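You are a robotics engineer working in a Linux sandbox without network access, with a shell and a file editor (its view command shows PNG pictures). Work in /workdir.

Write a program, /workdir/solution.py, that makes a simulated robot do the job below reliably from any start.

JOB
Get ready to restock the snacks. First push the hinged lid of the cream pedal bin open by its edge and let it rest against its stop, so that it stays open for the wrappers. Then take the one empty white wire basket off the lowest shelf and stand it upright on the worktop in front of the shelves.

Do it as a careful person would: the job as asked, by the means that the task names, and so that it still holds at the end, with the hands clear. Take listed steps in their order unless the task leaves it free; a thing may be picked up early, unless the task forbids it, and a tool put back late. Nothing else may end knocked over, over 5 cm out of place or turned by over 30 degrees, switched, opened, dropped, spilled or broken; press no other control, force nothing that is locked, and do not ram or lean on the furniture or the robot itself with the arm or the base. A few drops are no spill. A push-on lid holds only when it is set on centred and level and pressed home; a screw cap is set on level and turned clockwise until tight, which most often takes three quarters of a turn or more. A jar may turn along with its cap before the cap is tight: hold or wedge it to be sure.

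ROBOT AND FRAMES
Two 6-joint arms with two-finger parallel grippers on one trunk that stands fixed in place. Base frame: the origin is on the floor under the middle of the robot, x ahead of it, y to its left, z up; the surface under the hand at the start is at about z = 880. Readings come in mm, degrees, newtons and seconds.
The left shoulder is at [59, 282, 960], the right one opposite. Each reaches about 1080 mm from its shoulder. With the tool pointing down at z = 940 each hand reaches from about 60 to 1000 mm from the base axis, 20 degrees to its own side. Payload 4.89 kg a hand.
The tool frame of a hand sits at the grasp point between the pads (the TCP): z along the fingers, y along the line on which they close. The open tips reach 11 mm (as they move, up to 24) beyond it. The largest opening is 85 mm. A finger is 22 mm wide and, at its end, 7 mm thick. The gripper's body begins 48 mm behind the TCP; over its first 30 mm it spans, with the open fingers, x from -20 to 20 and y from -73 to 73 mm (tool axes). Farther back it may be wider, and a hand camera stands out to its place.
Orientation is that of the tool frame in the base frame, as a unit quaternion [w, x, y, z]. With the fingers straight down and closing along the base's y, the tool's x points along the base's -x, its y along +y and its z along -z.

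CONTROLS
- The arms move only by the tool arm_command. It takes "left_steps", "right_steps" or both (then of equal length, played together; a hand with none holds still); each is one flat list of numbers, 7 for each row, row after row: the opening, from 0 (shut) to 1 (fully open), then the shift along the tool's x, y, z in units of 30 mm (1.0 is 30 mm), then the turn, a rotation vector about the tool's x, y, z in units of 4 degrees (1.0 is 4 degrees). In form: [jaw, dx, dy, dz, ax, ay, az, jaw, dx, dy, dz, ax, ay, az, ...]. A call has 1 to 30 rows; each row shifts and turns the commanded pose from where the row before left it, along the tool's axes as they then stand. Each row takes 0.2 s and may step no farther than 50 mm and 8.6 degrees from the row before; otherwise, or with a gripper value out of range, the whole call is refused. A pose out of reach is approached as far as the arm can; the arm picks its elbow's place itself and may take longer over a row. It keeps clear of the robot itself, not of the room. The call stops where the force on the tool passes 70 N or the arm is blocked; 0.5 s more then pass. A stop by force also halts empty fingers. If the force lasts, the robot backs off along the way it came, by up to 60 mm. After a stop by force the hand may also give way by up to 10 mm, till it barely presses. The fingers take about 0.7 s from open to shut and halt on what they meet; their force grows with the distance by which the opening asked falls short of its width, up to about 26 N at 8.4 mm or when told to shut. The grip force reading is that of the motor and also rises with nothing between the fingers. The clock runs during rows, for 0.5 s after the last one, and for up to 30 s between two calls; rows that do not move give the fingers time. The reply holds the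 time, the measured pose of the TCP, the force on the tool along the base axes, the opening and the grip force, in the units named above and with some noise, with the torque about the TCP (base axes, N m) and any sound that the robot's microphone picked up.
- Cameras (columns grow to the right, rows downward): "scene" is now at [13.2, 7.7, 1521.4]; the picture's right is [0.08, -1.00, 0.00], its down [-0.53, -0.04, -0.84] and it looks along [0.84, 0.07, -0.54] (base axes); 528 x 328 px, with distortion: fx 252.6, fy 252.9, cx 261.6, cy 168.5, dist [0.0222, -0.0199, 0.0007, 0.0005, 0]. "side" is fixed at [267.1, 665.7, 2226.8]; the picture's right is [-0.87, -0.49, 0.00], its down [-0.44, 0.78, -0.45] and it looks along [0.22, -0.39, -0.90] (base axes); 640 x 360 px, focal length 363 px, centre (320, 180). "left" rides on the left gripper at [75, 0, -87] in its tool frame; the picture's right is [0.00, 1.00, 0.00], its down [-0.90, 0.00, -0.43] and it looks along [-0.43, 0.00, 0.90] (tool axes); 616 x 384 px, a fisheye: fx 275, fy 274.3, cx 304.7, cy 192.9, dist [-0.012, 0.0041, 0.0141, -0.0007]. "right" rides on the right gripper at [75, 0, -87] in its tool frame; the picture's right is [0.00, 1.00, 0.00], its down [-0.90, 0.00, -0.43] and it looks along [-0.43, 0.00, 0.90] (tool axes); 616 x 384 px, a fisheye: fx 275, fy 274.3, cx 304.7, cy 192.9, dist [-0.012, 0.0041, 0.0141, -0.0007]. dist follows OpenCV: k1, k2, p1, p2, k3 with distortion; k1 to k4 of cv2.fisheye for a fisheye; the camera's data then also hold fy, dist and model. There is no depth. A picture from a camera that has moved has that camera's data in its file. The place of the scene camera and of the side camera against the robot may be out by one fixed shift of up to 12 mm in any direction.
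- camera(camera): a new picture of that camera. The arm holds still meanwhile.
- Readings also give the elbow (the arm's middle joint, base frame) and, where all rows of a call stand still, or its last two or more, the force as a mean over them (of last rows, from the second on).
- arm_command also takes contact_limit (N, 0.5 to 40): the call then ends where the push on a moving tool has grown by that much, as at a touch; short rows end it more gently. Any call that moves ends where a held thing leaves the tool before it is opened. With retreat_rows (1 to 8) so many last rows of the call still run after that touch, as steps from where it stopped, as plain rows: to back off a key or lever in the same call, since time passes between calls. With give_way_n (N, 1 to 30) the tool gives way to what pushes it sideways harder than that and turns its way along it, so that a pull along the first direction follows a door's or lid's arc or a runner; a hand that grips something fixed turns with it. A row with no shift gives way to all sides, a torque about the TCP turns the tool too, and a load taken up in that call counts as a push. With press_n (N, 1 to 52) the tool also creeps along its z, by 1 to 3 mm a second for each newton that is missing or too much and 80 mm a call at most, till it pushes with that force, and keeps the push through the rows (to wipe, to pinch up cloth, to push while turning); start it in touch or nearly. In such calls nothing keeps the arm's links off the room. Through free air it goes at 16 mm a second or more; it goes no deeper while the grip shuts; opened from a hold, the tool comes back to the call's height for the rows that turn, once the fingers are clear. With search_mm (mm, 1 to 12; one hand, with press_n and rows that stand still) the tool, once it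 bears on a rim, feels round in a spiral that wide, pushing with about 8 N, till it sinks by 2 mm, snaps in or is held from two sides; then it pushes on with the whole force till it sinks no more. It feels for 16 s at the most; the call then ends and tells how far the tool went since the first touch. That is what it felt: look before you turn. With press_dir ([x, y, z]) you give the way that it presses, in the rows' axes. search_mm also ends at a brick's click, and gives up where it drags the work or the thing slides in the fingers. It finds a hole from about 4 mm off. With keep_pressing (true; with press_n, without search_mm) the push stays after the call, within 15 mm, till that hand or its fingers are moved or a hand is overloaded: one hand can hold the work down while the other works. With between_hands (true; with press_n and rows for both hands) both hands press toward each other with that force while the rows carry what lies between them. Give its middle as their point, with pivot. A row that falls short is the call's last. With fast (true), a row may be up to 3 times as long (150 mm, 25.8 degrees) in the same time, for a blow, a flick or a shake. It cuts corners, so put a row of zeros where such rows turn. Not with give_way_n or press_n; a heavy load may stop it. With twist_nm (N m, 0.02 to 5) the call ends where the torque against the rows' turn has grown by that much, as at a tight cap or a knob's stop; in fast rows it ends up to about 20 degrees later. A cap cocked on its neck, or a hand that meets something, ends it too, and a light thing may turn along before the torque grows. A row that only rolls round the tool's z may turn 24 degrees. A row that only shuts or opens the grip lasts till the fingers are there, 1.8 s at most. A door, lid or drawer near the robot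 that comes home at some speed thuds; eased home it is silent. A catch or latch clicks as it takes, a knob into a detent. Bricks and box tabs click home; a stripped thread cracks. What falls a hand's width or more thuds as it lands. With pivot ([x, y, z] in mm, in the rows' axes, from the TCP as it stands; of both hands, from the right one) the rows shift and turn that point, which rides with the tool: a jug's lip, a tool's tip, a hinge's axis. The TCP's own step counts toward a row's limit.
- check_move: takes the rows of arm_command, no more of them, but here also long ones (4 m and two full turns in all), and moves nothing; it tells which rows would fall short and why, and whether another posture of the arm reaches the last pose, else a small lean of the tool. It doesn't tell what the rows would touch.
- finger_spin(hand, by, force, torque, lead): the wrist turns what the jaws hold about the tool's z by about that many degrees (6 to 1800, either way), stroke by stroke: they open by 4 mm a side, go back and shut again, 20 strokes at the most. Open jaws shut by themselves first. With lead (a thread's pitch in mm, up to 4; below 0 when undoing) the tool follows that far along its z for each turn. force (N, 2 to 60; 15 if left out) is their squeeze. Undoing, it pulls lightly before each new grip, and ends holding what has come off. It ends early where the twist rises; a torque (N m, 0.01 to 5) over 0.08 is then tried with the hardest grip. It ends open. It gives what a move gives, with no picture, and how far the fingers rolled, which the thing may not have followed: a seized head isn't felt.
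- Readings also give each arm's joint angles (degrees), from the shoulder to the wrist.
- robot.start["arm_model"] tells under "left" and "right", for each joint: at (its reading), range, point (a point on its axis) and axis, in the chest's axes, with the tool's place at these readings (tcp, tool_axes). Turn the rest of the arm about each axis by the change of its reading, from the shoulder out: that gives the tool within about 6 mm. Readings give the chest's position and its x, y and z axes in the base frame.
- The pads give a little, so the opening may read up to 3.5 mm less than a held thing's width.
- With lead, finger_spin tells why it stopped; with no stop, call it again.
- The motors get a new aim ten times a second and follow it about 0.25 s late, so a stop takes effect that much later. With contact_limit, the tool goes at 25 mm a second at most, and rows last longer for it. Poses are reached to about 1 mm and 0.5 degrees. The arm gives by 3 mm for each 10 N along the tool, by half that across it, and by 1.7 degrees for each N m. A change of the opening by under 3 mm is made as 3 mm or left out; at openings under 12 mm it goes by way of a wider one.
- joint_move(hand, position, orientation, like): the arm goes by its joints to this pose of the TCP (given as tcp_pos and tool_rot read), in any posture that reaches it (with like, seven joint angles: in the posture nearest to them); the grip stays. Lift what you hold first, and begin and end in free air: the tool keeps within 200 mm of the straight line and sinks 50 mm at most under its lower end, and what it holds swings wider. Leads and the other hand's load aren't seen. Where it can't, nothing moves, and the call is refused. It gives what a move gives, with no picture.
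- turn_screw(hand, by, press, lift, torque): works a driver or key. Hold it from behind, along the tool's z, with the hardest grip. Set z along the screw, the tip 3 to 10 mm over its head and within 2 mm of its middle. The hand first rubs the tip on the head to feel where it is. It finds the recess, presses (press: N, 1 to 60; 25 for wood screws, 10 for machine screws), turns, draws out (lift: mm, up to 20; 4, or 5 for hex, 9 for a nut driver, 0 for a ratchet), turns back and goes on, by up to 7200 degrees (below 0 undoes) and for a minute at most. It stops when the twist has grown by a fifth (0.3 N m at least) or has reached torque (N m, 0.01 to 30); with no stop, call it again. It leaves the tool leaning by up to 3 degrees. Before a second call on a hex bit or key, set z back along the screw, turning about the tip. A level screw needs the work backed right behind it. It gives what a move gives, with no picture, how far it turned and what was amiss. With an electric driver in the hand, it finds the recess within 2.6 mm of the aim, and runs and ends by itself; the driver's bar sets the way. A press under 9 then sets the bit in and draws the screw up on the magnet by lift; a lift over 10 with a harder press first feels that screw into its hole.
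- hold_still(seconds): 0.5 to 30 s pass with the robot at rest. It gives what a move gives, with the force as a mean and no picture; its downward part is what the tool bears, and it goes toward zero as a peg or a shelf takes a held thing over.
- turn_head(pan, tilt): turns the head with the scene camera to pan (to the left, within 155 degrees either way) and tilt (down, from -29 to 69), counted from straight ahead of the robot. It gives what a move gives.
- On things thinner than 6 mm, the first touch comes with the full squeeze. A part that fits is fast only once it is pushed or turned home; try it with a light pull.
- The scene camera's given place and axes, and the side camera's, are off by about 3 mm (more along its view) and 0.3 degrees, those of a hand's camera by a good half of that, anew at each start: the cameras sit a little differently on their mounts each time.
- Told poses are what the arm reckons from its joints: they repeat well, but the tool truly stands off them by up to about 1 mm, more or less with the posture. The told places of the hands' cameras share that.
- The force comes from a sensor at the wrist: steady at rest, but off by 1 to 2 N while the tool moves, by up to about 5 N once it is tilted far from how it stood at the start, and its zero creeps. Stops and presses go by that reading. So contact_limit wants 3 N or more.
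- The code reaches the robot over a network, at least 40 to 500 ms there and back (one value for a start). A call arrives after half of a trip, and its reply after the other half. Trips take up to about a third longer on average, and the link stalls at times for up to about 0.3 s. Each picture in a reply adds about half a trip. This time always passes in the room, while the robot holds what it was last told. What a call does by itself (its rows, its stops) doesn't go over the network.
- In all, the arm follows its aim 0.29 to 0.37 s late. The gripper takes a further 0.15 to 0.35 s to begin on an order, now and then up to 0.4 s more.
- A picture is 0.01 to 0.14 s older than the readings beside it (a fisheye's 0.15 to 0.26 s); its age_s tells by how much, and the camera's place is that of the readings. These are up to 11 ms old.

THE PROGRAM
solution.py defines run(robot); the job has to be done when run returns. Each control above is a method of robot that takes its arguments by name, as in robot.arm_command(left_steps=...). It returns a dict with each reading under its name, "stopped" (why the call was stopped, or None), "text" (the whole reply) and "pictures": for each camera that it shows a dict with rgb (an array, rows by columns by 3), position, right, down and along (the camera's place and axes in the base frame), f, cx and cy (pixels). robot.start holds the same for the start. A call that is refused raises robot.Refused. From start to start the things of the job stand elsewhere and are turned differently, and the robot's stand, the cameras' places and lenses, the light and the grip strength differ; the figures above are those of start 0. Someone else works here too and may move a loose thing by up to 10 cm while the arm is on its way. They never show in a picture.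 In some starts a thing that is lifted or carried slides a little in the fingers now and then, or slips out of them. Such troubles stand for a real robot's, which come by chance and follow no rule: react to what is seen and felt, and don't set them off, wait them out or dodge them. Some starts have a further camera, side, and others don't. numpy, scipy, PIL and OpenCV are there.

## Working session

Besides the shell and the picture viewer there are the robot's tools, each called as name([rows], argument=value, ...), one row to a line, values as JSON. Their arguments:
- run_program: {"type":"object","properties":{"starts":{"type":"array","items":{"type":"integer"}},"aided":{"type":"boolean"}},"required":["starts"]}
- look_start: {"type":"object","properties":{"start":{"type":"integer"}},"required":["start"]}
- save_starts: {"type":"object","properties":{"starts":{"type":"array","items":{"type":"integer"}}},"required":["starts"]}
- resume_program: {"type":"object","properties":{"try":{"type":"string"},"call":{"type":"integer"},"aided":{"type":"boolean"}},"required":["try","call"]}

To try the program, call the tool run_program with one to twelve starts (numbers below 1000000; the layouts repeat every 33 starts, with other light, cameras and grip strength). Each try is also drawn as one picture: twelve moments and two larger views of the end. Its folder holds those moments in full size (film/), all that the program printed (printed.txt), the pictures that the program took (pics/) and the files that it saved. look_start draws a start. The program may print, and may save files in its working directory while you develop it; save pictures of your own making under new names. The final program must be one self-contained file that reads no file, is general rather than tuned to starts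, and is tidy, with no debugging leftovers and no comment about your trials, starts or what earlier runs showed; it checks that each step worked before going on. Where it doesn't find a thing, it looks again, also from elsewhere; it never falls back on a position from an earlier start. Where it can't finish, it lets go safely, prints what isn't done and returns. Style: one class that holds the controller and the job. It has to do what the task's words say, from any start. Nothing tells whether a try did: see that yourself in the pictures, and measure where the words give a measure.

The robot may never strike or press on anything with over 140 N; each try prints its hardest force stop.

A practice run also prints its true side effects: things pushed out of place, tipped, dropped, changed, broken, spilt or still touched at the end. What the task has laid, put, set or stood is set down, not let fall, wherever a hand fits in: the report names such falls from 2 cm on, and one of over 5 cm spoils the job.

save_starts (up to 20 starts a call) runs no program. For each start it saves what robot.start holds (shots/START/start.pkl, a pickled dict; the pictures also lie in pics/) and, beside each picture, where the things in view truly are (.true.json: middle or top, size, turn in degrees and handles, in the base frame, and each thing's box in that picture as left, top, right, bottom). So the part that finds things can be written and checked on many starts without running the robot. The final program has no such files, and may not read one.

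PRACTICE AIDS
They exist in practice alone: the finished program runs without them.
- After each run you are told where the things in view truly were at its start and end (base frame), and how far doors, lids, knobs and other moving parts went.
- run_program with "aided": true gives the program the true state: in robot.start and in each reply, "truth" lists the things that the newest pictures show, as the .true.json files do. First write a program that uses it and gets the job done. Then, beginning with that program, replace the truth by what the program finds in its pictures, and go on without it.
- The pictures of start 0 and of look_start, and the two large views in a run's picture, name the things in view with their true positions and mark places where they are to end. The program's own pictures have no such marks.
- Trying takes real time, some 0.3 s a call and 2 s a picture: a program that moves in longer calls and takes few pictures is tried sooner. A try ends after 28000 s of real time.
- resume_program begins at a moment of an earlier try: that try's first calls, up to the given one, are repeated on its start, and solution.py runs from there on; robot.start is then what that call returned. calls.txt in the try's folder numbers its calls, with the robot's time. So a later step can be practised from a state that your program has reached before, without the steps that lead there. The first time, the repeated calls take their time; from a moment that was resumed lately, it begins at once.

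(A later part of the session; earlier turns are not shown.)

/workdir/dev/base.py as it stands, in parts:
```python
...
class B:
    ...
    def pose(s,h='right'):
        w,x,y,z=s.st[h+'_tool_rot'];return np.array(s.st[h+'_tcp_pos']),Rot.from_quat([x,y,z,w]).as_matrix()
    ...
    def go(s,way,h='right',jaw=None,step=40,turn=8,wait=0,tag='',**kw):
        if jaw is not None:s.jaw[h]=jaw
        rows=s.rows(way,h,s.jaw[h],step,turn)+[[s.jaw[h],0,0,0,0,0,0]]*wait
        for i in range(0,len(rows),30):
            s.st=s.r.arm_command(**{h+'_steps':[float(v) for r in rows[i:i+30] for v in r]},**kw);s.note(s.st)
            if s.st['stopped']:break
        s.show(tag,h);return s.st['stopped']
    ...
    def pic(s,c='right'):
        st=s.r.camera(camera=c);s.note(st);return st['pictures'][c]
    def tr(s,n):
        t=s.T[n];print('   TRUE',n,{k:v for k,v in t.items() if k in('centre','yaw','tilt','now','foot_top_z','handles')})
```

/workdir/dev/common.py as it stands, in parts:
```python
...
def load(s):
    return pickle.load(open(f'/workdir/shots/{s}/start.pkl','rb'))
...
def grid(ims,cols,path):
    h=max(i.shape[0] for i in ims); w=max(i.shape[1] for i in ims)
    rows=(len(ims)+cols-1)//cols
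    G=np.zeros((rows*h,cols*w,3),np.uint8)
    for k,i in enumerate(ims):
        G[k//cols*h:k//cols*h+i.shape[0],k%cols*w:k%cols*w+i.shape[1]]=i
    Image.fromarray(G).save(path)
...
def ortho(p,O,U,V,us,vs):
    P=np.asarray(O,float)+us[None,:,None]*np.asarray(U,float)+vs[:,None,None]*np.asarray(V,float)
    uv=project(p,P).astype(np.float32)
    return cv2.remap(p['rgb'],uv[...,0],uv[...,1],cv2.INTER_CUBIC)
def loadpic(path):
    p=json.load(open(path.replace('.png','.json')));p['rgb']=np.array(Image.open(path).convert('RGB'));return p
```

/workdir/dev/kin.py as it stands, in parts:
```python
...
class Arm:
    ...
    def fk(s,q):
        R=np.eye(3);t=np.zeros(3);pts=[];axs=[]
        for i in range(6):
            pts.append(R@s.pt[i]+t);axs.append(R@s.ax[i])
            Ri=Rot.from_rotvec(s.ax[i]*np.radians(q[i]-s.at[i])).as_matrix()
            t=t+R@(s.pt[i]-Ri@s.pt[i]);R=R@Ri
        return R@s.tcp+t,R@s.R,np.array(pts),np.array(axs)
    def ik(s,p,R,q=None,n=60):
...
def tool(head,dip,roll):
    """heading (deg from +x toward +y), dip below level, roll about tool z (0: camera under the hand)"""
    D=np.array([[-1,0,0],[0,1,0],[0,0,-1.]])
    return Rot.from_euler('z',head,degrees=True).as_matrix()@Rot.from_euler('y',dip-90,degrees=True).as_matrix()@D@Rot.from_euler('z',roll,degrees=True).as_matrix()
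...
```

run_program(starts=[0], aided=true)

```text
start 0: the program ran to its end; ended at 26 s after 26 calls; force stops 0; side effects: none; picture: runs/004_start0/film.png
truly, at the start (base frame, mm): pedal bin lid middle [660.0, 219.0, 1243.0], turned to -0.0 degrees (shut 0.0, open 94.0); fruit snack basket middle [1008.0, -113.0, 995.0], turned -93.0 degrees; pedal bin middle [660.0, 220.0, 1052.0], turned 0.0 degrees; jar lid middle [800.0, -330.0, 972.0], turned -80.0 degrees; pedal middle [660.0, 70.0, 919.0], turned to -0.0 degrees (shut 0.0, open 6.0); popping corn jar middle [800.0, -330.0, 927.0], turned -80.0 degrees
truly, at the end (base frame, mm): pedal bin lid middle [660.0, 219.0, 1243.0], turned to -0.0 degrees (shut 0.0, open 94.0); fruit snack basket middle [1066.0, -115.0, 995.0], turned -92.0 degrees; jar lid middle [959.0, 57.0, 1041.0], turned -86.0 degrees; chopped peanut jar middle [978.0, 47.0, 1236.0], turned -90.0 degrees; almond butter jar middle [960.0, 57.0, 986.0], turned -86.0 degrees; almond jar middle [1055.0, -139.0, 1259.0], turned -90.0 degrees; gummy worm jar middle [1050.0, -22.0, 1258.0], turned -90.0 degrees; jar lid middle [800.0, -330.0, 972.0], turned -80.0 degrees; jar lid middle [957.0, 138.0, 1040.0], turned -88.0 degrees; wooden jar lid middle [978.0, 47.0, 1286.0], turned -90.0 degrees; jar lid middle [1039.0, 98.0, 1076.0], turned -96.0 degrees; spread basket middle [1007.0, 93.0, 993.0], turned -89.0 degrees; popping corn jar middle [800.0, -330.0, 927.0], turned -80.0 degrees; hazelnut butter jar middle [1041.0, 98.0, 1006.0], turned -96.0 degrees; peanut butter jar middle [959.0, 138.0, 986.0], turned -88.0 degrees; wooden jar lid middle [1055.0, -139.0, 1332.0], turned -90.0 degrees
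truly, parts that move: pedal bin lid turns from 0 (shut) to 94 (open) degrees: -0 at the start, -0 to -0 on the way, -0 at the end; pedal turns from 0 (shut) to 6 (open) degrees: -0 at the start, -0 to -0 on the way, -0 at the end; dial turns from 0 (shut) to 355 (open) degrees: 0 at the start, 0 to 0 on the way, 0 at the end
5, 89.8, -35.1] None []
time_s: 2.1
left_tcp_pos: [380.1, 479.5, 1259.2]
left_tool_rot: [0.002, 0.0, 1.0, -0.002]
left_wrist_force: [0.3, -0.3, 0.0]
left_torque: [0.02, 0.04, 0.01]
left_opening: 85.1
left_grip_force: 0.1
left_joint angles: [-35.0, -23.0, 0.0, 90.5, 67.5, 89.8, -35.1]
left_elbow: [-72.0, 319.0, 1351.1]
right_tcp_pos: [512.5, -282.1, 1229.5]
right_tool_rot: [0.0, 0.0, 1.0, 0.0]
right_wrist_force: [0.0, 0.5, 0.3]
right_torque: [-0.07, -0.01, -0.01]
right_opening: 85.1
right_grip_force: 0.0
right_joint angles: [0.5, -3.8, 0.0, 80.9, 77.1, 90.0, 0.5]
right_elbow: [32.0, -412.8, 1384.0]
left joints allow a turn about the tool's z of: [140.0, -210.0]
chest position: [0.0, -0.1, 959.9]
chest axes: [[1.0, 0.0001, 0.0], [-0.0001, 1.0, 0.0], [0.0, 0.0, 1.0]]
head pan, tilt: [4.5, 32.4]
 right t 5.2 p [559.3, -109.7, 1229.9] F [1.9, -3.9, -1.0] M [0.29, -0.02, 0.54] open 85.1 0.1 q [0.4, -7.5, 0.0, 120.8, 173.9, 44.5, -22.1] None []
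 right t 6.9 p [589.9, 19.9, 1200.6] F [2.5, -4.2, -1.0] M [0.09, -0.14, 0.66] open 85.1 0.0 q [17.0, 19.1, 0.0, 112.5, 221.6, 57.0, 0.4] None []
 right t 8.6 p [659.7, 29.8, 1260.5] F [1.6, -2.5, -0.9] M [0.24, 0.01, 0.31] open 85.1 0.1 q [10.8, 16.7, 0.0, 88.9, 160.0, 35.9, -30.5] None []
 right t 10.3 p [659.7, 20.0, 1309.7] F [1.9, -1.3, -0.4] M [0.16, 0.19, 0.21] open 85.1 0.1 q [15.8, 18.3, 0.0, 58.8, 103.4, 58.5, -46.5] None []
 right t 13.0 p [659.9, -110.1, 1201.0] F [0.2, -0.4, -0.3] M [0.05, 0.01, 0.03] open 85.1 0.0 q [21.2, 7.3, 0.0, 94.3, 144.8, 104.7, 15.2] None []
 right t 14.5 p [739.6, -109.7, 1129.0] F [0.3, -1.2, 0.5] M [0.12, 0.07, 0.13] open 85.1 0.0 q [19.3, 19.9, 0.0, 96.0, 169.1, 105.8, 11.5] None []
 right t 16.0 p [820.3, -110.2, 1100.3] F [0.8, -0.8, -0.3] M [0.08, 0.02, 0.11] open 85.1 0.0 q [16.8, 30.3, 0.0, 85.2, 169.4, 103.7, 9.6] None []
 right t 19.3 p [740.3, -109.2, 1099.7] F [0.5, -2.6, -0.1] M [0.17, 0.01, 0.33] open 85.1 0.0 q [20.1, 25.1, 0.0, 101.4, 190.3, 108.3, -81.2] None []
 right t 20.8 p [820.5, -109.8, 1079.9] F [0.8, -2.6, -0.2] M [0.14, 0.0, 0.36] open 85.1 0.1 q [17.6, 36.1, 0.0, 90.3, 195.3, 106.4, -83.4] None []
 right t 23.9 p [759.7, -110.5, 1119.7] F [1.7, -1.8, -0.9] M [0.11, -0.06, 0.25] open 85.1 0.1 q [19.5, 27.2, 0.0, 98.6, 194.6, 108.3, -163.4] None []
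 right t 25.4 p [859.9, -109.6, 1099.9] F [1.6, -2.8, -0.8] M [0.16, -0.04, 0.39] open 85.1 0.1 q [16.5, 38.6, 0.0, 82.4, 190.0, 105.4, -163.9] None []
dict_keys(['stopped', 'text', 'taken', 'truth', 'pictures'])
```

View /workdir/runs/004_start0/film.png

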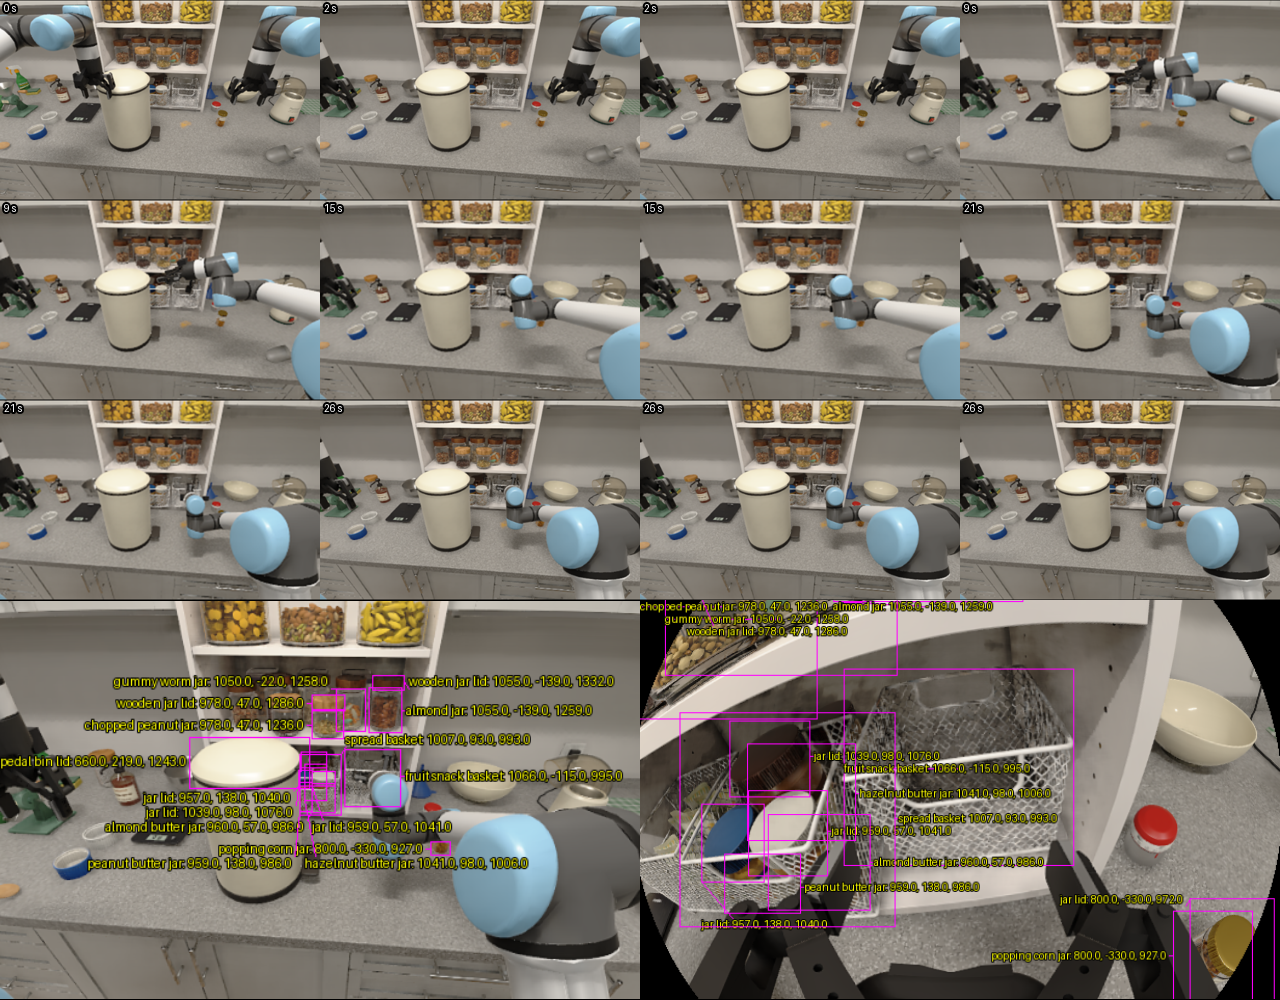

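```bash
cd /workdir/dev; ls ../runs/004_start0 ../runs/004_start0/*/; cat ../runs/004_start0/calls.txt | cut -c1-150 | head -40; cat > show.py <<'E'
from common import *
import sys
d=sys.argv[1];cols=int(sys.argv[2]);sc=float(sys.argv[3])
fs=sorted(glob.glob(f'/workdir/runs/{d}*/pics/*.png'))
fs=[f for f in fs if not os.path.basename(f).startswith('000')]
sel=[fs[int(i)] for i in sys.argv[4:]] if len(sys.argv)>4 else fs
ims=[]
for f in sel:
    im=cv2.resize(np.array(Image.open(f).convert('RGB')),None,fx=sc,fy=sc,interpolation=cv2.INTER_CUBIC)
    cv2.putText(im,f'{fs.index(f)} '+os.path.basename(f),(5,15),0,.5,(255,255,0));ims.append(im)
grid(ims,cols,'/workdir/dev/a.png')
E
python3 show.py 004 3 1
```

```text
../runs/004_start0:
calls.txt
film
film.png
pics
printed.txt
solution.py

../runs/004_start0/film/:
00_0s.png
01_2s.png
02_2s.png
03_9s.png
04_9s.png
05_15s.png
06_15s.png
07_21s.png
08_21s.png
09_26s.png
10_26s.png
11_26s.png

../runs/004_start0/pics/:
000_left.json
000_left.png
000_right.json
000_right.png
000_scene.json
000_scene.png
000_side.json
000_side.png
002_scene.json
002_scene.png
004_right.json
004_right.png
006_right.json
006_right.png
009_right.json
009_right.png
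011_right.json
011_right.png
013_right.json
013_right.png
016_right.json
016_right.png
018_right.json
018_right.png
020_right.json
020_right.png
023_right.json
023_right.png
025_right.json
025_right.png
027_right.json
027_right.png
028_scene.json
028_scene.png
029_right.json
029_right.png
1 2.1 s arm_command
2 2.2 s camera
3 5.2 s arm_command
4 5.3 s camera
5 6.9 s arm_command
6 7.0 s camera
7 8.6 s arm_command
8 8.7 s camera
9 10.3 s arm_command
10 10.4 s camera
11 13.0 s arm_command
12 13.1 s camera
13 14.5 s arm_command
14 14.6 s camera
15 16.0 s arm_command
16 16.1 s camera
17 19.3 s arm_command
18 19.4 s camera
19 20.8 s arm_command
20 20.9 s camera
21 23.9 s arm_command
22 24.0 s camera
23 25.4 s arm_command
24 25.5 s camera
25 25.8 s camera
26 26.0 s camera
```

View /workdir/dev/a.png

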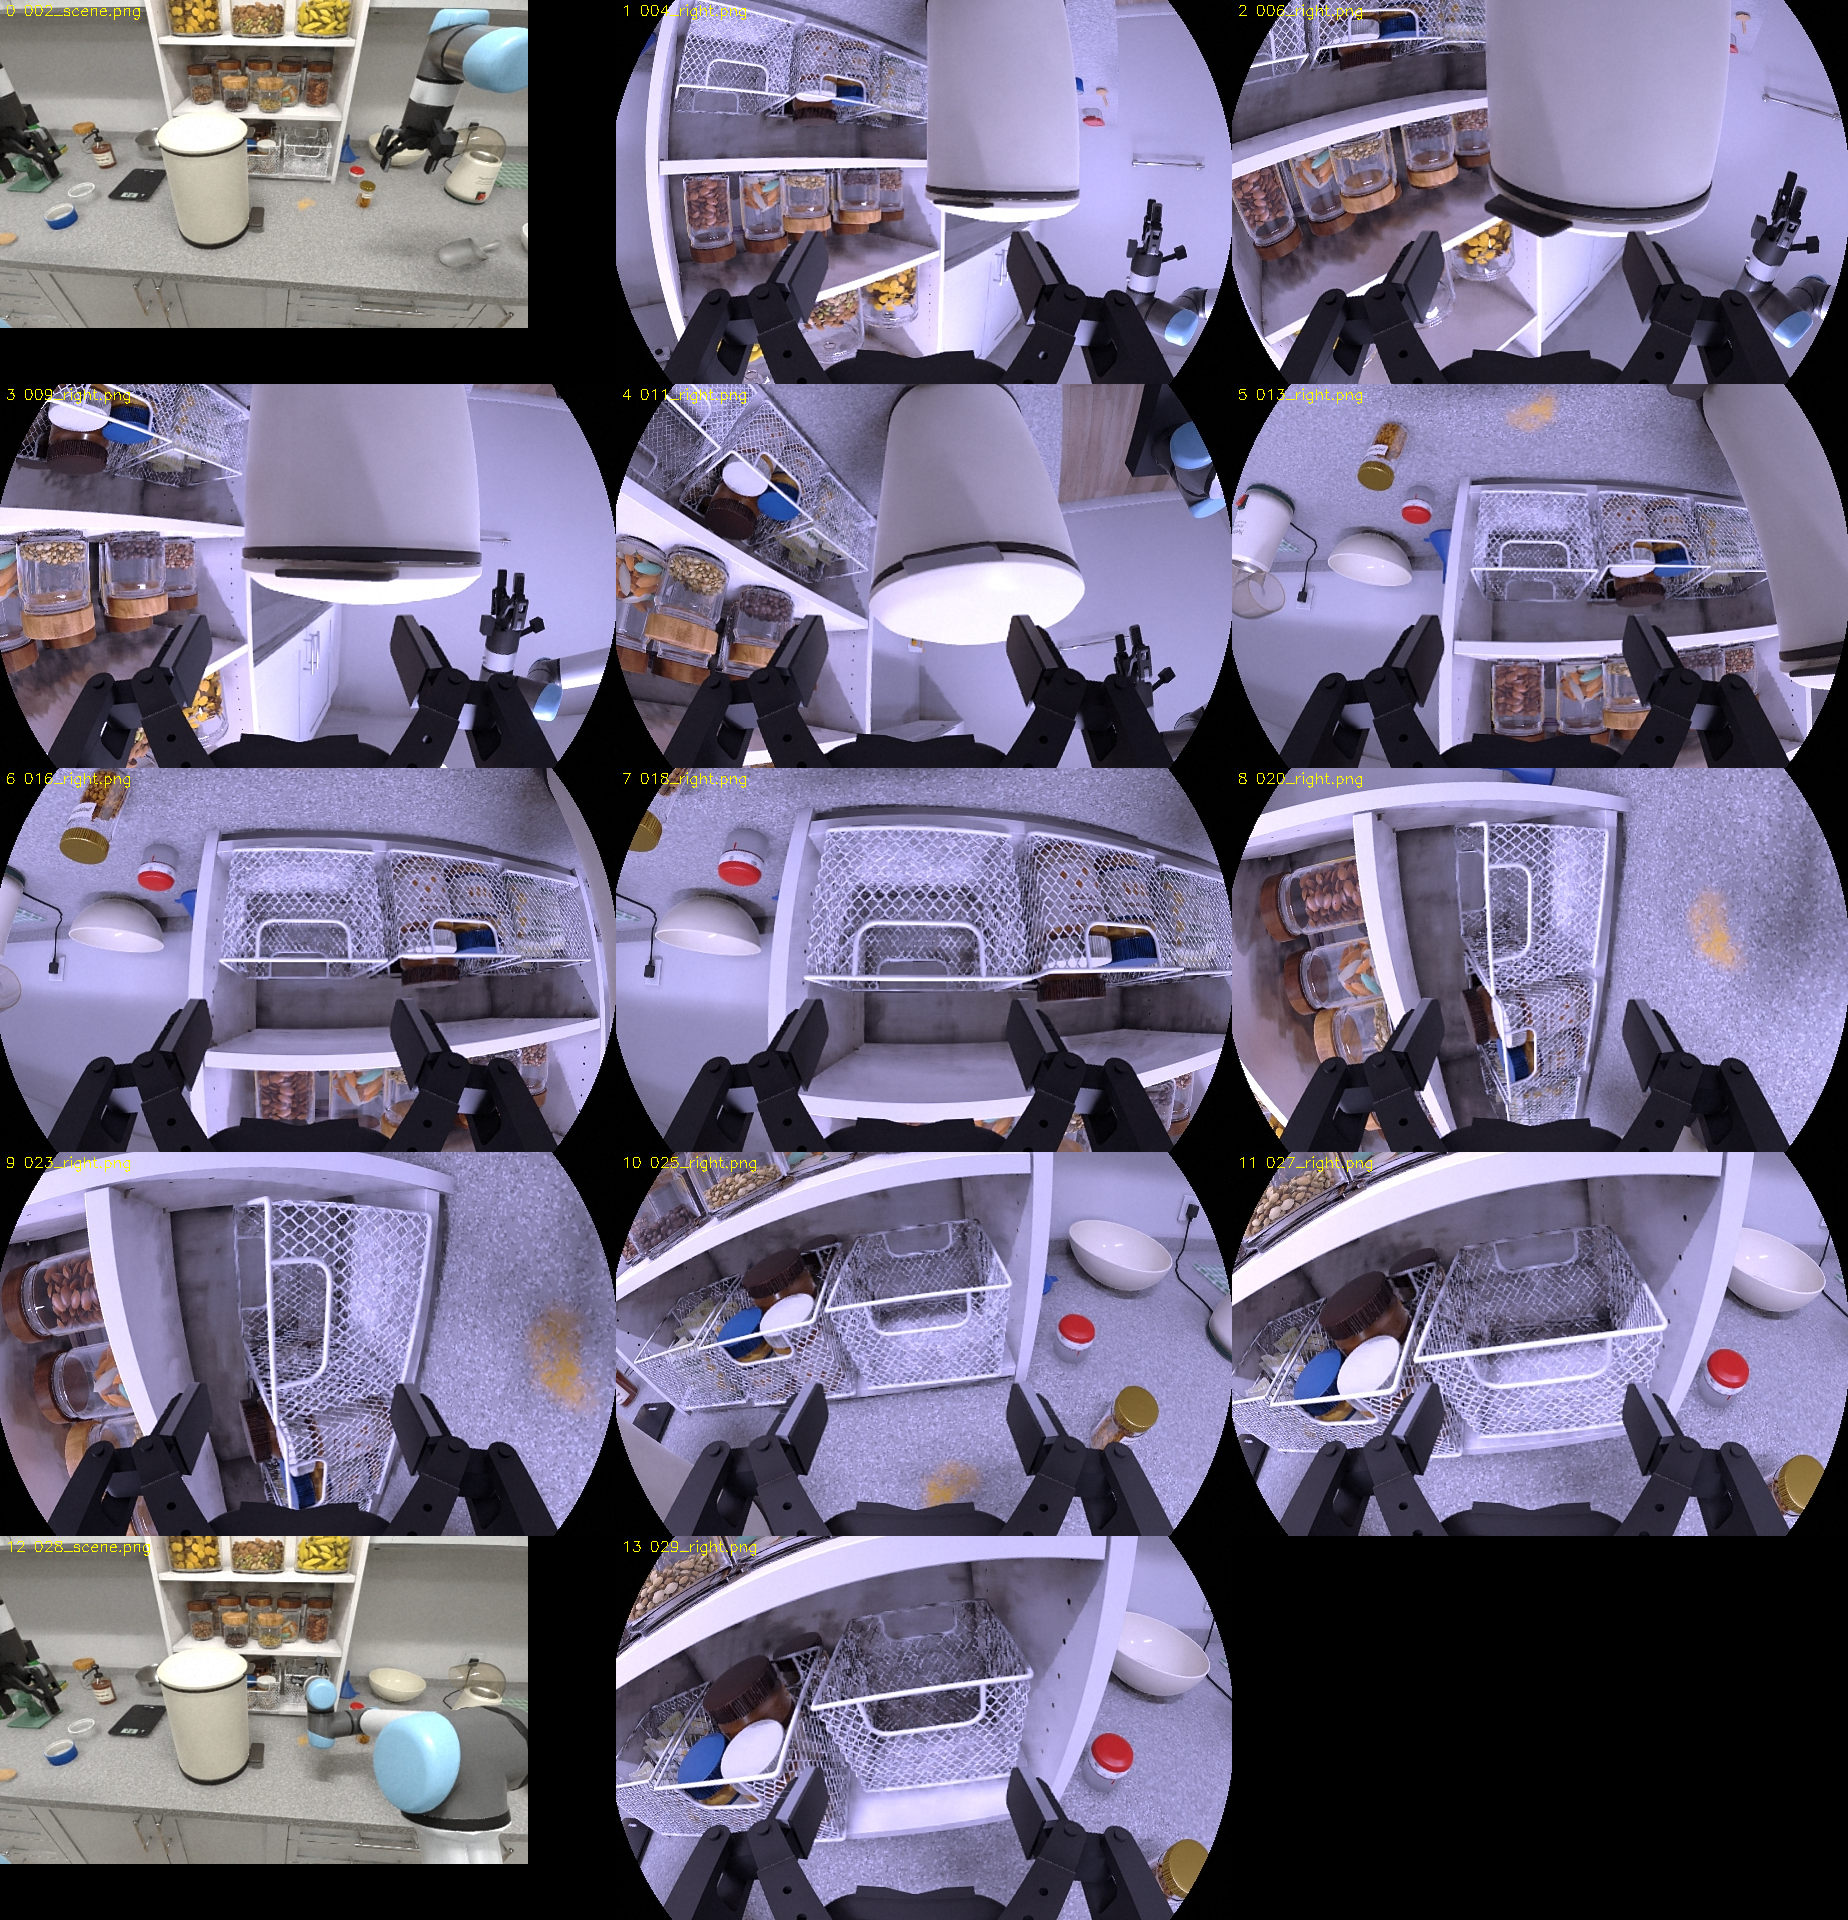

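```bash
cd /workdir/dev; cat > t5.py <<'E'
from common import *
d='/workdir/runs/004_start0/pics/'
def ax(im,us,vs,st=20):
    im=im.copy()
    for i,u in enumerate(us):
        if abs(u/st-round(u/st))<1e-6: cv2.line(im,(i,0),(i,10),(255,0,0));cv2.putText(im,'%d'%u,(i-10,22),0,.35,(255,0,0))
    for i,v in enumerate(vs):
        if abs(v/st-round(v/st))<1e-6: cv2.line(im,(0,i),(10,i),(255,0,0));cv2.putText(im,'%d'%v,(12,i+4),0,.35,(255,0,0))
    return im
a=np.radians(-3.0);U=np.array([np.sin(a),-np.cos(a),0]);N=np.array([np.cos(a),np.sin(a),0])
ims=[]
us=np.arange(-120,120,.4);vs=np.arange(20,-170,-.4)
for f,sl in (('018',.05),('027',.05)):
    ims.append(ax(ortho(loadpic(d+f+'_right.png'),[916,-108,1068],U,np.array([0,0,1])-sl*N,us,vs),us,vs))
us=np.arange(-120,120,.4);vs=np.arange(-20,-170,-.4)
for f,z in (('006',1229),('011',1233)):
    ims.append(ax(ortho(loadpic(d+f+'_right.png'),[660,220,z],[1,0,0],[0,1,0],us,vs),us,vs))
us=np.arange(-120,120,.4);vs=np.arange(1280,1180,-.4)
for f,y in (('009',77),('009',93)):
    ims.append(ax(ortho(loadpic(d+f+'_right.png'),[660,y,0],[1,0,0],[0,0,1],us,vs),us,vs,10))
grid(ims,2,'a.png')
E
python3 t5.py
```

```text
(no output)
```

View /workdir/dev/a.png

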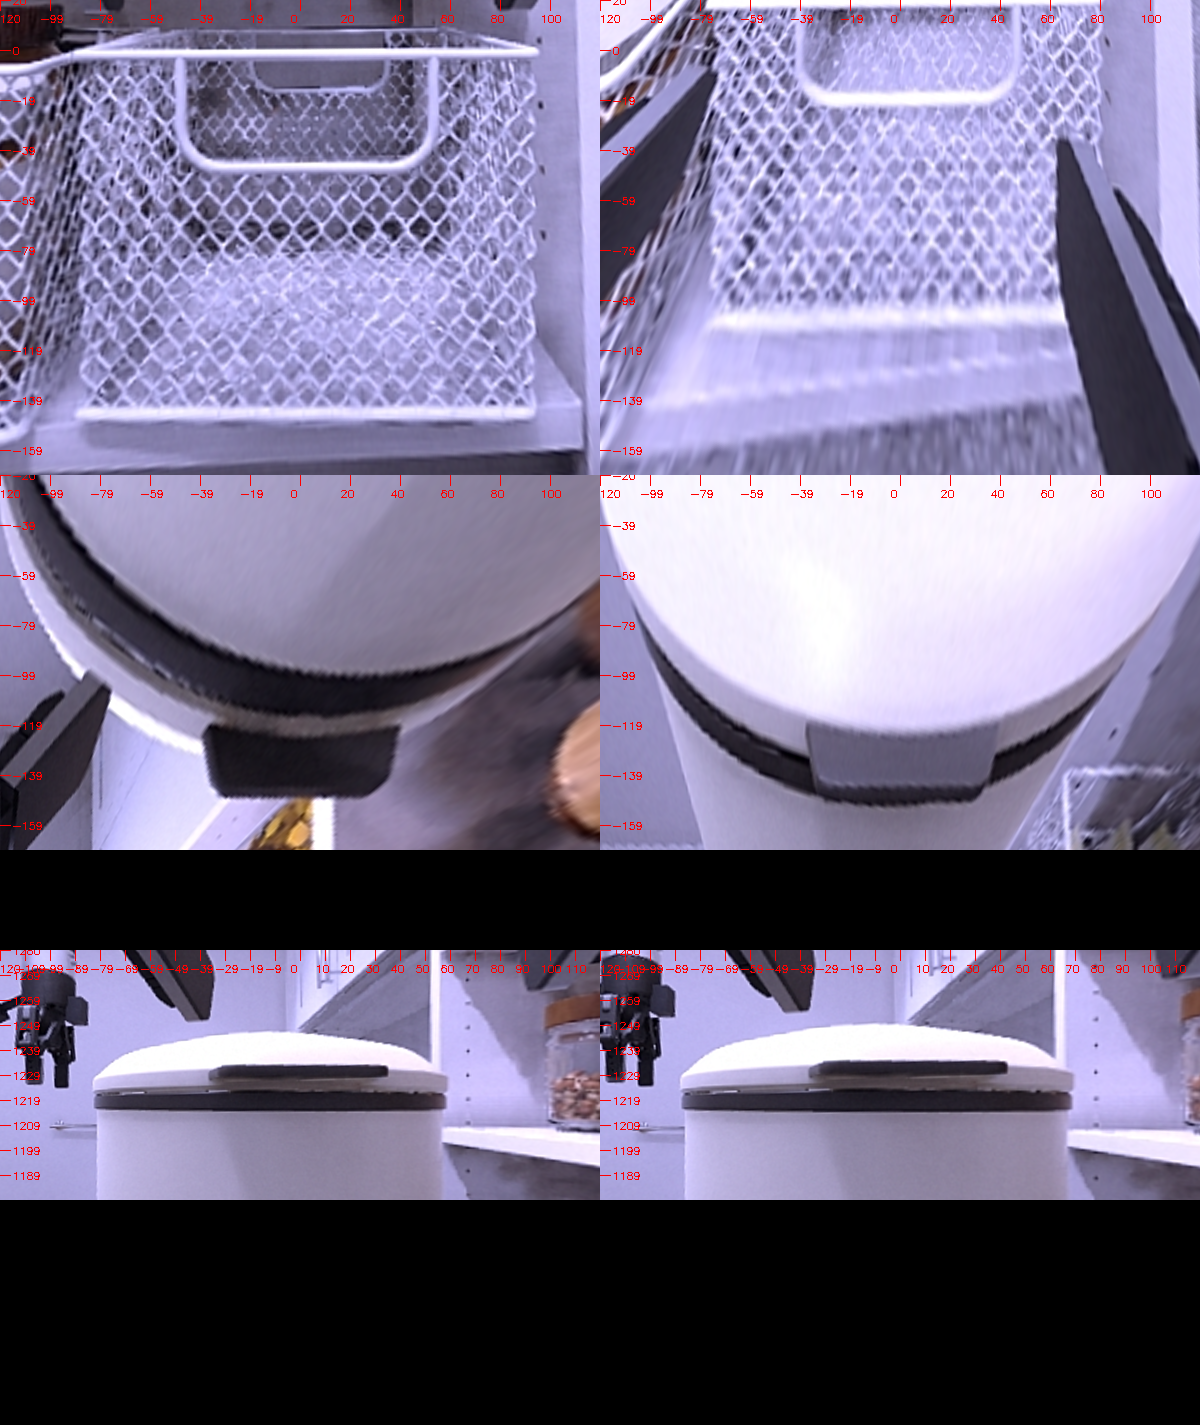

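```bash
cd /workdir/dev; cat > t6.py <<'E'
from kin import *
np.set_printoptions(precision=0,suppress=True,linewidth=200)
A=Arm(load(0),'left')
for head,dip in ((15,15),(25,20),(20,30)):
  print(head,dip)
  for bx,by in ((560,70),(560,270),(710,70),(710,270)):
    q=None
    for th in (-8,45,94):
        t=np.radians(th);tip=np.array([bx+10,by+125-268*np.cos(t),1229+268*np.sin(t)-8]);R=tool(head,dip,0)
        q,e=A.ik(tip-24*R[:,2],R,q);pts=A.fk(q)[2];print('  ',bx,by,th,q,round(e),pts[2],pts[3],pts[4],pts[5])
E
python3 t6.py
```

```text
15 15
   560 70 -8 [ 52.  27.  89. 171. 153.  32.] 0 [ 171.  265. 1340.] [ 387.  -14. 1170.] [ 287.  -92. 1170.] [ 415. -112. 1227.]
   560 70 45 [ 47.  12.  75. 148. 149.  26.] 0 [ 116.  349. 1375.] [ 381.   62. 1393.] [ 288.  -24. 1393.] [ 415.  -36. 1453.]
   560 70 94 [ 25.  -9.  86. 148. 129.  12.] 0 [   0.  441. 1380.] [ 346.  276. 1463.] [ 292.  161. 1463.] [ 415.  172. 1531.]
   560 270 -8 [ 36.   8. 116. 191. 139.  18.] 0 [ 103.  380. 1381.] [ 365.  189. 1161.] [ 290.   86. 1161.] [ 415.   88. 1227.]
   560 270 45 [ 27.  -9.  98. 159. 130.  13.] 0 [  -2.  443. 1380.] [ 349.  268. 1385.] [ 292.  154. 1385.] [ 415.  164. 1453.]
   560 270 94 [-14. -23.  97. 149.  91.   0.] 0 [ -99.  373. 1351.] [ 266.  464. 1461.] [ 297.  341. 1461.] [ 415.  372. 1531.]
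   710 70 -8 [ 42.  39.  71. 173. 144.  22.] 0 [ 251.  236. 1292.] [ 524.  -13. 1163.] [ 439. -107. 1163.] [ 565. -112. 1227.]
   710 70 45 [ 37.  26.  57. 149. 140.  18.] 0 [ 207.  300. 1340.] [ 517.   64. 1388.] [ 440.  -37. 1388.] [ 565.  -36. 1453.]
   710 70 94 [ 18.   8.  70. 150. 122.   9.] 0 [ 117.  394. 1380.] [ 482.  277. 1462.] [ 443.  156. 1462.] [ 565.  172. 1531.]
   710 270 -8 [ 27.  21.  99. 190. 130.  13.] 0 [ 196.  344. 1355.] [ 499.  192. 1158.] [ 442.   78. 1158.] [ 565.   88. 1227.]
   710 270 45 [ 19.   8.  82. 162. 122.  10.] 0 [ 112.  395. 1381.] [ 484.  269. 1384.] [ 443.  149. 1384.] [ 565.  164. 1453.]
   710 270 94 [ -9.  -2.  81. 154.  96.   2.] 0 [  47.  411. 1385.] [ 427.  469. 1461.] [ 446.  343. 1461.] [ 565.  372. 1531.]
25 20
   560 70 -8 [ 53.  26.  82. 137. 157.  58.] 0 [ 167.  268. 1342.] [ 392.  -30. 1225.] [ 291. -107. 1225.] [ 429. -136. 1240.]
   560 70 45 [ 48.  15.  64. 118. 154.  49.] 0 [ 130.  331. 1370.] [ 386.   43. 1440.] [ 291.  -42. 1440.] [ 429.  -60. 1467.]
   560 70 94 [ 29.  -4.  78. 132. 140.  25.] 0 [  31.  428. 1384.] [ 359.  245. 1494.] [ 297.  134. 1494.] [ 429.  148. 1545.]
   560 270 -8 [ 38.   8. 110. 169. 147.  34.] 0 [ 102.  378. 1381.] [ 373.  163. 1197.] [ 294.   63. 1197.] [ 429.   64. 1240.]
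   560 270 45 [ 30.  -5.  90. 142. 141.  26.] 0 [  23.  433. 1383.] [ 361.  237. 1417.] [ 297.  127. 1417.] [ 429.  140. 1467.]
   560 270 94 [ -5. -18.  90. 140. 109.   7.] 0 [ -74.  402. 1363.] [ 297.  432. 1486.] [ 307.  305. 1486.] [ 429.  348. 1545.]
   710 70 -8 [ 43.  40.  63. 147. 151.  41.] 0 [ 252.  228. 1287.] [ 530.  -36. 1204.] [ 442. -128. 1204.] [ 579. -136. 1240.]
   710 70 45 [ 39.  31.  44. 125. 147.  35.] 0 [ 228.  276. 1323.] [ 523.   39. 1424.] [ 444.  -60. 1424.] [ 579.  -60. 1467.]
   710 70 94 [ 21.  13.  60. 135. 133.  20.] 0 [ 147.  379. 1374.] [ 496.  243. 1491.] [ 450.  125. 1491.] [ 579.  148. 1545.]
   710 270 -8 [ 29.  22.  92. 173. 140.  25.] 0 [ 198.  335. 1353.] [ 509.  161. 1190.] [ 447.   50. 1190.] [ 579.   64. 1240.]
   710 270 45 [ 22.  11.  73. 146. 133.  20.] 0 [ 136.  382. 1376.] [ 497.  235. 1413.] [ 450.  117. 1413.] [ 579.  140. 1467.]
   710 270 94 [ -3.   2.  73. 144. 111.   8.] 0 [  72.  414. 1385.] [ 450.  433. 1486.] [ 457.  306. 1486.] [ 579.  348. 1545.]
20 30
   560 70 -8 [ 51.  22.  81. 133. 145.  55.] 0 [ 154.  294. 1355.] [ 397.   -2. 1267.] [ 299.  -82. 1267.] [ 435. -120. 1267.]
   560 70 45 [ 46.  14.  59. 109. 142.  48.] 0 [ 126.  343. 1373.] [ 388.   74. 1486.] [ 297.  -15. 1485.] [ 435.  -44. 1493.]
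   560 70 94 [ 25.  -5.  70. 117. 128.  27.] 0 [  26.  428. 1384.] [ 350.  277. 1544.] [ 296.  162. 1544.] [ 435.  164. 1571.]
   560 270 -8 [ 35.   2. 109. 155. 135.  36.] 0 [  68.  406. 1385.] [ 368.  195. 1246.] [ 295.   91. 1246.] [ 435.   80. 1267.]
   560 270 45 [ 26.  -7.  85. 128. 129.  27.] 0 [   9.  437. 1382.] [ 352.  269. 1467.] [ 296.  155. 1467.] [ 435.  156. 1493.]
   560 270 94 [-10. -18.  82. 124.  99.   5.] 0 [ -66.  391. 1365.] [ 282.  451. 1535.] [ 304.  326. 1535.] [ 435.  364. 1571.]
   710 70 -8 [ 41.  35.  63. 138. 139.  42.] 0 [ 239.  253. 1308.] [ 530.   -3. 1253.] [ 446.  -98. 1253.] [ 585. -120. 1267.]
   710 70 45 [ 36.  30.  38. 112. 136.  37.] 0 [ 228.  287. 1327.] [ 521.   72. 1474.] [ 445.  -31. 1474.] [ 585.  -44. 1493.]
   710 70 94 [ 18.  13.  52. 119. 122.  21.] 0 [ 149.  384. 1374.] [ 487.  274. 1541.] [ 447.  153. 1541.] [ 585.  164. 1571.]
   710 270 -8 [ 26.  17.  91. 159. 129.  28.] 0 [ 170.  358. 1366.] [ 502.  193. 1240.] [ 446.   79. 1240.] [ 585.   80. 1267.]
   710 270 45 [ 19.  10.  68. 131. 123.  22.] 0 [ 126.  390. 1379.] [ 488.  266. 1463.] [ 447.  146. 1463.] [ 585.  156. 1493.]
   710 270 94 [ -6.   2.  65. 127. 102.   7.] 0 [  79.  415. 1385.] [ 439.  455. 1535.] [ 453.  329. 1535.] [ 585.  364. 1571.]
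```

```bash
cd /workdir/dev; cat >> kin.py <<'E'
def spheres(A,q,side):
    p,R,pts,axs=A.fk(q);S=[]
    def cap(a,b,r,n,name):
        for t in np.linspace(0,1,n):S.append((a+(b-a)*t,r,name))
    inw=(pts[4]-pts[3])/127;j6=(pts[5]-pts[4])/100
    cap(pts[2],pts[3],42,10,'fore');cap(pts[3]-30*inw,pts[4],48,6,'w1');cap(pts[4]-30*j6,pts[5],48,5,'w2')
    cap(pts[5]-30*R[:,2],p-130*R[:,2],45,6,'w3');cap(p-130*R[:,2],p-85*R[:,2],40,3,'palm')
    cap(p-55*R[:,2]-25*R[:,1],p-55*R[:,2]+25*R[:,1],20,3,'knuckle')
    cap(p+R@[50,0,-95],p+R@[75,0,-95],25,2,'cam')
    return S
def dcyl(P,r,z0,z1):
    a=np.hypot(P[0],P[1])-r;b=max(z0-P[2],P[2]-z1)
    return np.hypot(max(a,0),max(b,0)) if max(a,b)>0 else max(a,b)
E
cat > t6.py <<'E'
from kin import *
np.set_printoptions(precision=0,suppress=True,linewidth=200)
A=Arm(load(0),'left')
for head,dip in ((15,15),(25,20),(20,30),(35,30),(20,40),(30,40),(35,15),(45,25)):
  out=[];j6=0
  for bx,by in ((560,70),(560,270),(710,70),(710,270)):
    q=None;best=(1e9,)
    for th in (-8,0,20,45,70,94):
        t=np.radians(th);tip=np.array([bx+0,by+125-262*np.cos(t),1229+262*np.sin(t)-15]);R=tool(head,dip,0)
        q,e=A.ik(tip-24*R[:,2],R,q);j6=max(j6,q[4])
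        t=max(t,0);Rl=Rot.from_euler('x',-t).as_matrix()
        for c,r,n in spheres(A,q,1):
            d=min(dcyl(c-[bx,by,0],127,880,1229),dcyl(Rl.T@(c-[bx,by+125,1229])+[0,125,0],127,0,20))-r
            if d<best[0] and n!='knuckle':best=(round(d),n,th,round(e))
    out.append(best)
  print(head,dip,out,round(j6))
E
python3 t6.py
```

```text
15 15 [(-6, 'w1', -8, 0), (14, 'cam', 94, 0), (8, 'w1', -8, 0), (14, 'cam', 94, 0)] 153
25 20 [(-4, 'w1', -8, 0), (19, 'w1', -8, 0), (11, 'w1', -8, 0), (31, 'palm', 94, 0)] 157
20 30 [(-16, 'w1', -8, 0), (14, 'w1', -8, 0), (1, 'w1', -8, 0), (22, 'palm', -8, 0)] 145
35 30 [(12, 'w1', -8, 0), (11, 'w1', -8, 0), (7, 'w1', -8, 0), (27, 'w1', -8, 0)] 150
20 40 [(13, 'w1', -8, 0), (14, 'palm', -8, 0), (10, 'w1', -8, 0), (14, 'palm', -8, 0)] 136
30 40 [(23, 'palm', -8, 0), (21, 'w1', -8, 0), (21, 'w1', -8, 0), (23, 'palm', -8, 0)] 139
35 15 [(4, 'w1', -8, 0), (24, 'w1', -8, 0), (19, 'w1', -8, 0), (35, 'palm', 94, 0)] 165
45 25 [(33, 'w1', -8, 0), (18, 'w1', -8, 0), (12, 'w1', 45, 184), (31, 'w1', -8, 0)] 155
```

```bash
cd /workdir; cat > dev/lid.py <<'E'
def lid(b):
    c=np.array(b.T['pedal bin']['centre']);c[2]=0
    b.go([((330,300,1240),None),((320,470,1260),None)],'left')
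    R=tool(55,0,0)
    def at(th,r,u):
        t=np.radians(th);e=c+(u,125-r*np.cos(t),1229+r*np.sin(t))
        return e-24*R[:,2]-(0,0,11),R
    b.go([(c+(-100,-300,1200),R)],jaw=0);b.pic()
    b.go([(c+(-60,-200,1195),R)]);b.pic()
    b.go([at(-4,258,0)],step=15,tag='under');b.pic()
    b.go([at(0,258,0),at(8,258,0)],step=8,wait=3,tag='8');b.pic();b.pic('scene');b.tr('pedal bin lid')
    def path(th):
        f=np.radians(np.interp(th,[20,85],[0,65]));return at(th,125+105*np.cos(f),-105*np.sin(f))
    b.go([at(14,245,0),path(20),path(30)],step=15,wait=3,tag='30');b.pic();b.pic('scene');b.tr('pedal bin lid')
    b.go([path(t) for t in (40,50,60)],step=15,wait=3,tag='60');b.pic();b.pic('scene');b.tr('pedal bin lid')
    b.go([path(t) for t in (70,80)],step=15,wait=3,tag='80');b.pic('scene');b.tr('pedal bin lid')
    for th in (85,89,93):
        b.go([path(th)],step=5,wait=3,tag=str(th));b.pic('scene');b.tr('pedal bin lid')
    b.pic()
    b.go([(c+(-120,-200,1400),R)]);b.pic();b.pic('scene');b.tr('pedal bin lid')
    b.go([(c+(0,-330,1200),tool(0,30,-90))],jaw=.4)
    return c
E
cat dev/base.py dev/lid.py - > solution.py <<'E'
def run(robot):
    b=B(robot);c=lid(b)
    N='fruit snack basket'
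    def handle():
        b.pic();b.tr(N);return np.array(min(b.T[N]['handles']))
    R=tool(0,20,-90)
    h=handle();b.go([(h-70*R[:,2],R)],wait=5)
    h=handle();b.go([(h-40*R[:,2],R)],wait=5)
    h=handle();b.go([(h+3*R[:,2],R)],step=15,wait=3,tag='in');handle()
    b.go([],jaw=0,wait=6,tag='shut');handle()
    for dz in (10,25,40):
        b.go([(h+3*R[:,2]+(0,0,dz),R)],step=8,wait=4,tag='up');handle()
    b.go([(h+3*R[:,2]+(0,0,10),R)],step=8,wait=4,tag='up')
    b.go([((c[0]+120,h[1],h[2]+10),R)],step=15,wait=4,tag='out');handle()
    b.go([((c[0]+20,h[1],h[2]+10),R)],step=10,wait=4,tag='out');handle();b.pic('side')
    b.go([((c[0]-20,h[1],h[2]+30),R)],step=10,wait=4,tag='out');handle();b.pic('side')
    b.go([((c[0]-20,h[1],1029),R)],step=8,wait=4,tag='down');handle()
    b.go([],jaw=.4,wait=5)
    b.go([(b.pose()[0]-80*R[:,2],R)]);handle()
E
```

```text
(no output)
```

run_program(starts=[0], aided=true)

```text
start 0: the program ran to its end; ended at 71 s after 58 calls; force stops 0; side effects: none; picture: runs/005_start0/film.png
truly, at the start (base frame, mm): pedal bin lid middle [660.0, 219.0, 1243.0], turned to -0.0 degrees (shut 0.0, open 94.0); fruit snack basket middle [1008.0, -113.0, 995.0], turned -93.0 degrees; pedal bin middle [660.0, 220.0, 1052.0], turned 0.0 degrees; jar lid middle [800.0, -330.0, 972.0], turned -80.0 degrees; pedal middle [660.0, 70.0, 919.0], turned to -0.0 degrees (shut 0.0, open 6.0); popping corn jar middle [800.0, -330.0, 927.0], turned -80.0 degrees
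truly, at the end (base frame, mm): pedal bin lid middle [660.0, 373.0, 1356.0], turned to 84.1 degrees (shut 0.0, open 94.0); fruit snack basket middle [728.0, -109.0, 955.0], turned -90.0 degrees; pedal middle [647.0, 97.0, 919.0], turned to -0.0 degrees (shut 0.0, open 6.0); jar lid middle [800.0, -330.0, 972.0], turned -80.0 degrees; popping corn jar middle [800.0, -330.0, 927.0], turned -80.0 degrees; pedal bin middle [654.0, 247.0, 1052.0], turned -3.0 degrees; jar lid middle [959.0, 57.0, 1041.0], turned -86.0 degrees; almond butter jar middle [960.0, 57.0, 986.0], turned -86.0 degrees
truly, parts that move: pedal bin lid turns from 0 (shut) to 94 (open) degrees: -0 at the start, -0 to 84.1 on the way, 84.1 at the end; pedal turns from 0 (shut) to 6 (open) degrees: -0 at the start, -0 to -0 on the way, -0 at the end; dial turns from 0 (shut) to 355 (open) degrees: 0 at the start, 0 to 0 on the way, 0 at the end; top right pantry counter drawer slides from 0 (shut) to 705 (open) mm: 0 at the start, 0 to 0 on the way, 0 at the end
[]
   TRUE fruit snack basket {'centre': [996.0, -111.0, 1008.0], 'yaw': -92.0, 'tilt': 8, 'foot_top_z': [919.0, 1097.0], 'handles': [[915.0, -108.0, 1093.0], [1098.0, -114.0, 1067.0]]}
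up right t 50.8 p [918.5, -107.8, 1107.2] F [0.7, -2.7, -3.0] M [0.22, -0.12, 0.26] open 4.4 23.5 q [15.3, 45.0, 0.0, 70.0, 184.7, 104.2, -84.8] None []
   TRUE fruit snack basket {'centre': [987.0, -111.0, 1015.0], 'yaw': -91.0, 'tilt': 14, 'foot_top_z': [918.0, 1111.0], 'handles': [[915.0, -108.0, 1108.0], [1095.0, -113.0, 1063.0]]}
up right t 53.3 p [919.2, -108.4, 1076.1] F [0.9, -2.3, -1.5] M [0.12, 0.07, 0.22] open 4.0 23.2 q [15.4, 47.0, 0.0, 71.1, 187.3, 104.7, -84.7] None []
out right t 56.9 p [779.9, -107.6, 1078.1] F [0.4, -2.5, -1.8] M [0.15, 0.04, 0.22] open 4.0 23.0 q [19.2, 32.8, 0.0, 96.8, 198.5, 108.2, -83.3] None []
   TRUE fruit snack basket {'centre': [865.0, -108.0, 1001.0], 'yaw': -90.0, 'tilt': 4, 'foot_top_z': [920.0, 1082.0], 'handles': [[777.0, -108.0, 1079.0], [961.0, -109.0, 1067.0]]}
out right t 60.6 p [679.7, -108.9, 1078.0] F [1.2, -2.2, -1.4] M [0.05, 0.05, 0.37] open 4.4 22.7 q [22.9, 23.9, 0.0, 111.9, 204.3, 111.4, -81.6] None []
   TRUE fruit snack basket {'centre': [740.0, -109.0, 980.0], 'yaw': -90.0, 'tilt': 19, 'foot_top_z': [878.0, 1082.0], 'handles': [[677.0, -109.0, 1079.0], [852.0, -108.0, 1019.0]]}
out right t 63.4 p [640.6, -108.1, 1098.1] F [1.1, -2.2, -3.3] M [0.1, -0.08, 0.33] open 4.4 22.8 q [24.9, 18.5, 0.0, 116.1, 202.7, 113.2, -80.7] None []
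   TRUE fruit snack basket {'centre': [682.0, -108.0, 990.0], 'yaw': -90.0, 'tilt': 30, 'foot_top_z': [877.0, 1102.0], 'handles': [[638.0, -109.0, 1099.0], [798.0, -107.0, 1007.0]]}
down right t 67.1 p [639.9, -108.1, 1029.2] F [0.9, -2.3, -1.8] M [0.24, 0.0, 0.33] open 4.0 23.1 q [24.8, 26.5, 0.0, 118.8, 213.6, 112.8, -81.3] None []
   TRUE fruit snack basket {'centre': [728.0, -109.0, 956.0], 'yaw': -90.0, 'tilt': 1, 'foot_top_z': [880.0, 1033.0], 'handles': [[636.0, -109.0, 1030.0], [821.0, -108.0, 1028.0]]}
 right t 69.6 p [639.9, -108.1, 1029.2] F [1.4, -2.8, 0.1] M [0.17, 0.06, 0.38] open 34.1 0.0 q [24.8, 26.5, 0.0, 118.8, 213.6, 112.8, -81.3] None []
 right t 70.7 p [565.1, -108.1, 1056.3] F [1.3, -2.2, -0.6] M [0.15, -0.04, 0.28] open 34.1 0.1 q [29.7, 17.7, 0.0, 126.7, 211.9, 117.8, -79.1] None []
   TRUE fruit snack basket {'centre': [728.0, -109.0, 955.0], 'yaw': -90.0, 'tilt': 0, 'foot_top_z': [880.0, 1030.0], 'handles': [[635.0, -109.0, 1028.0], [820.0, -108.0, 1028.0]]}
```

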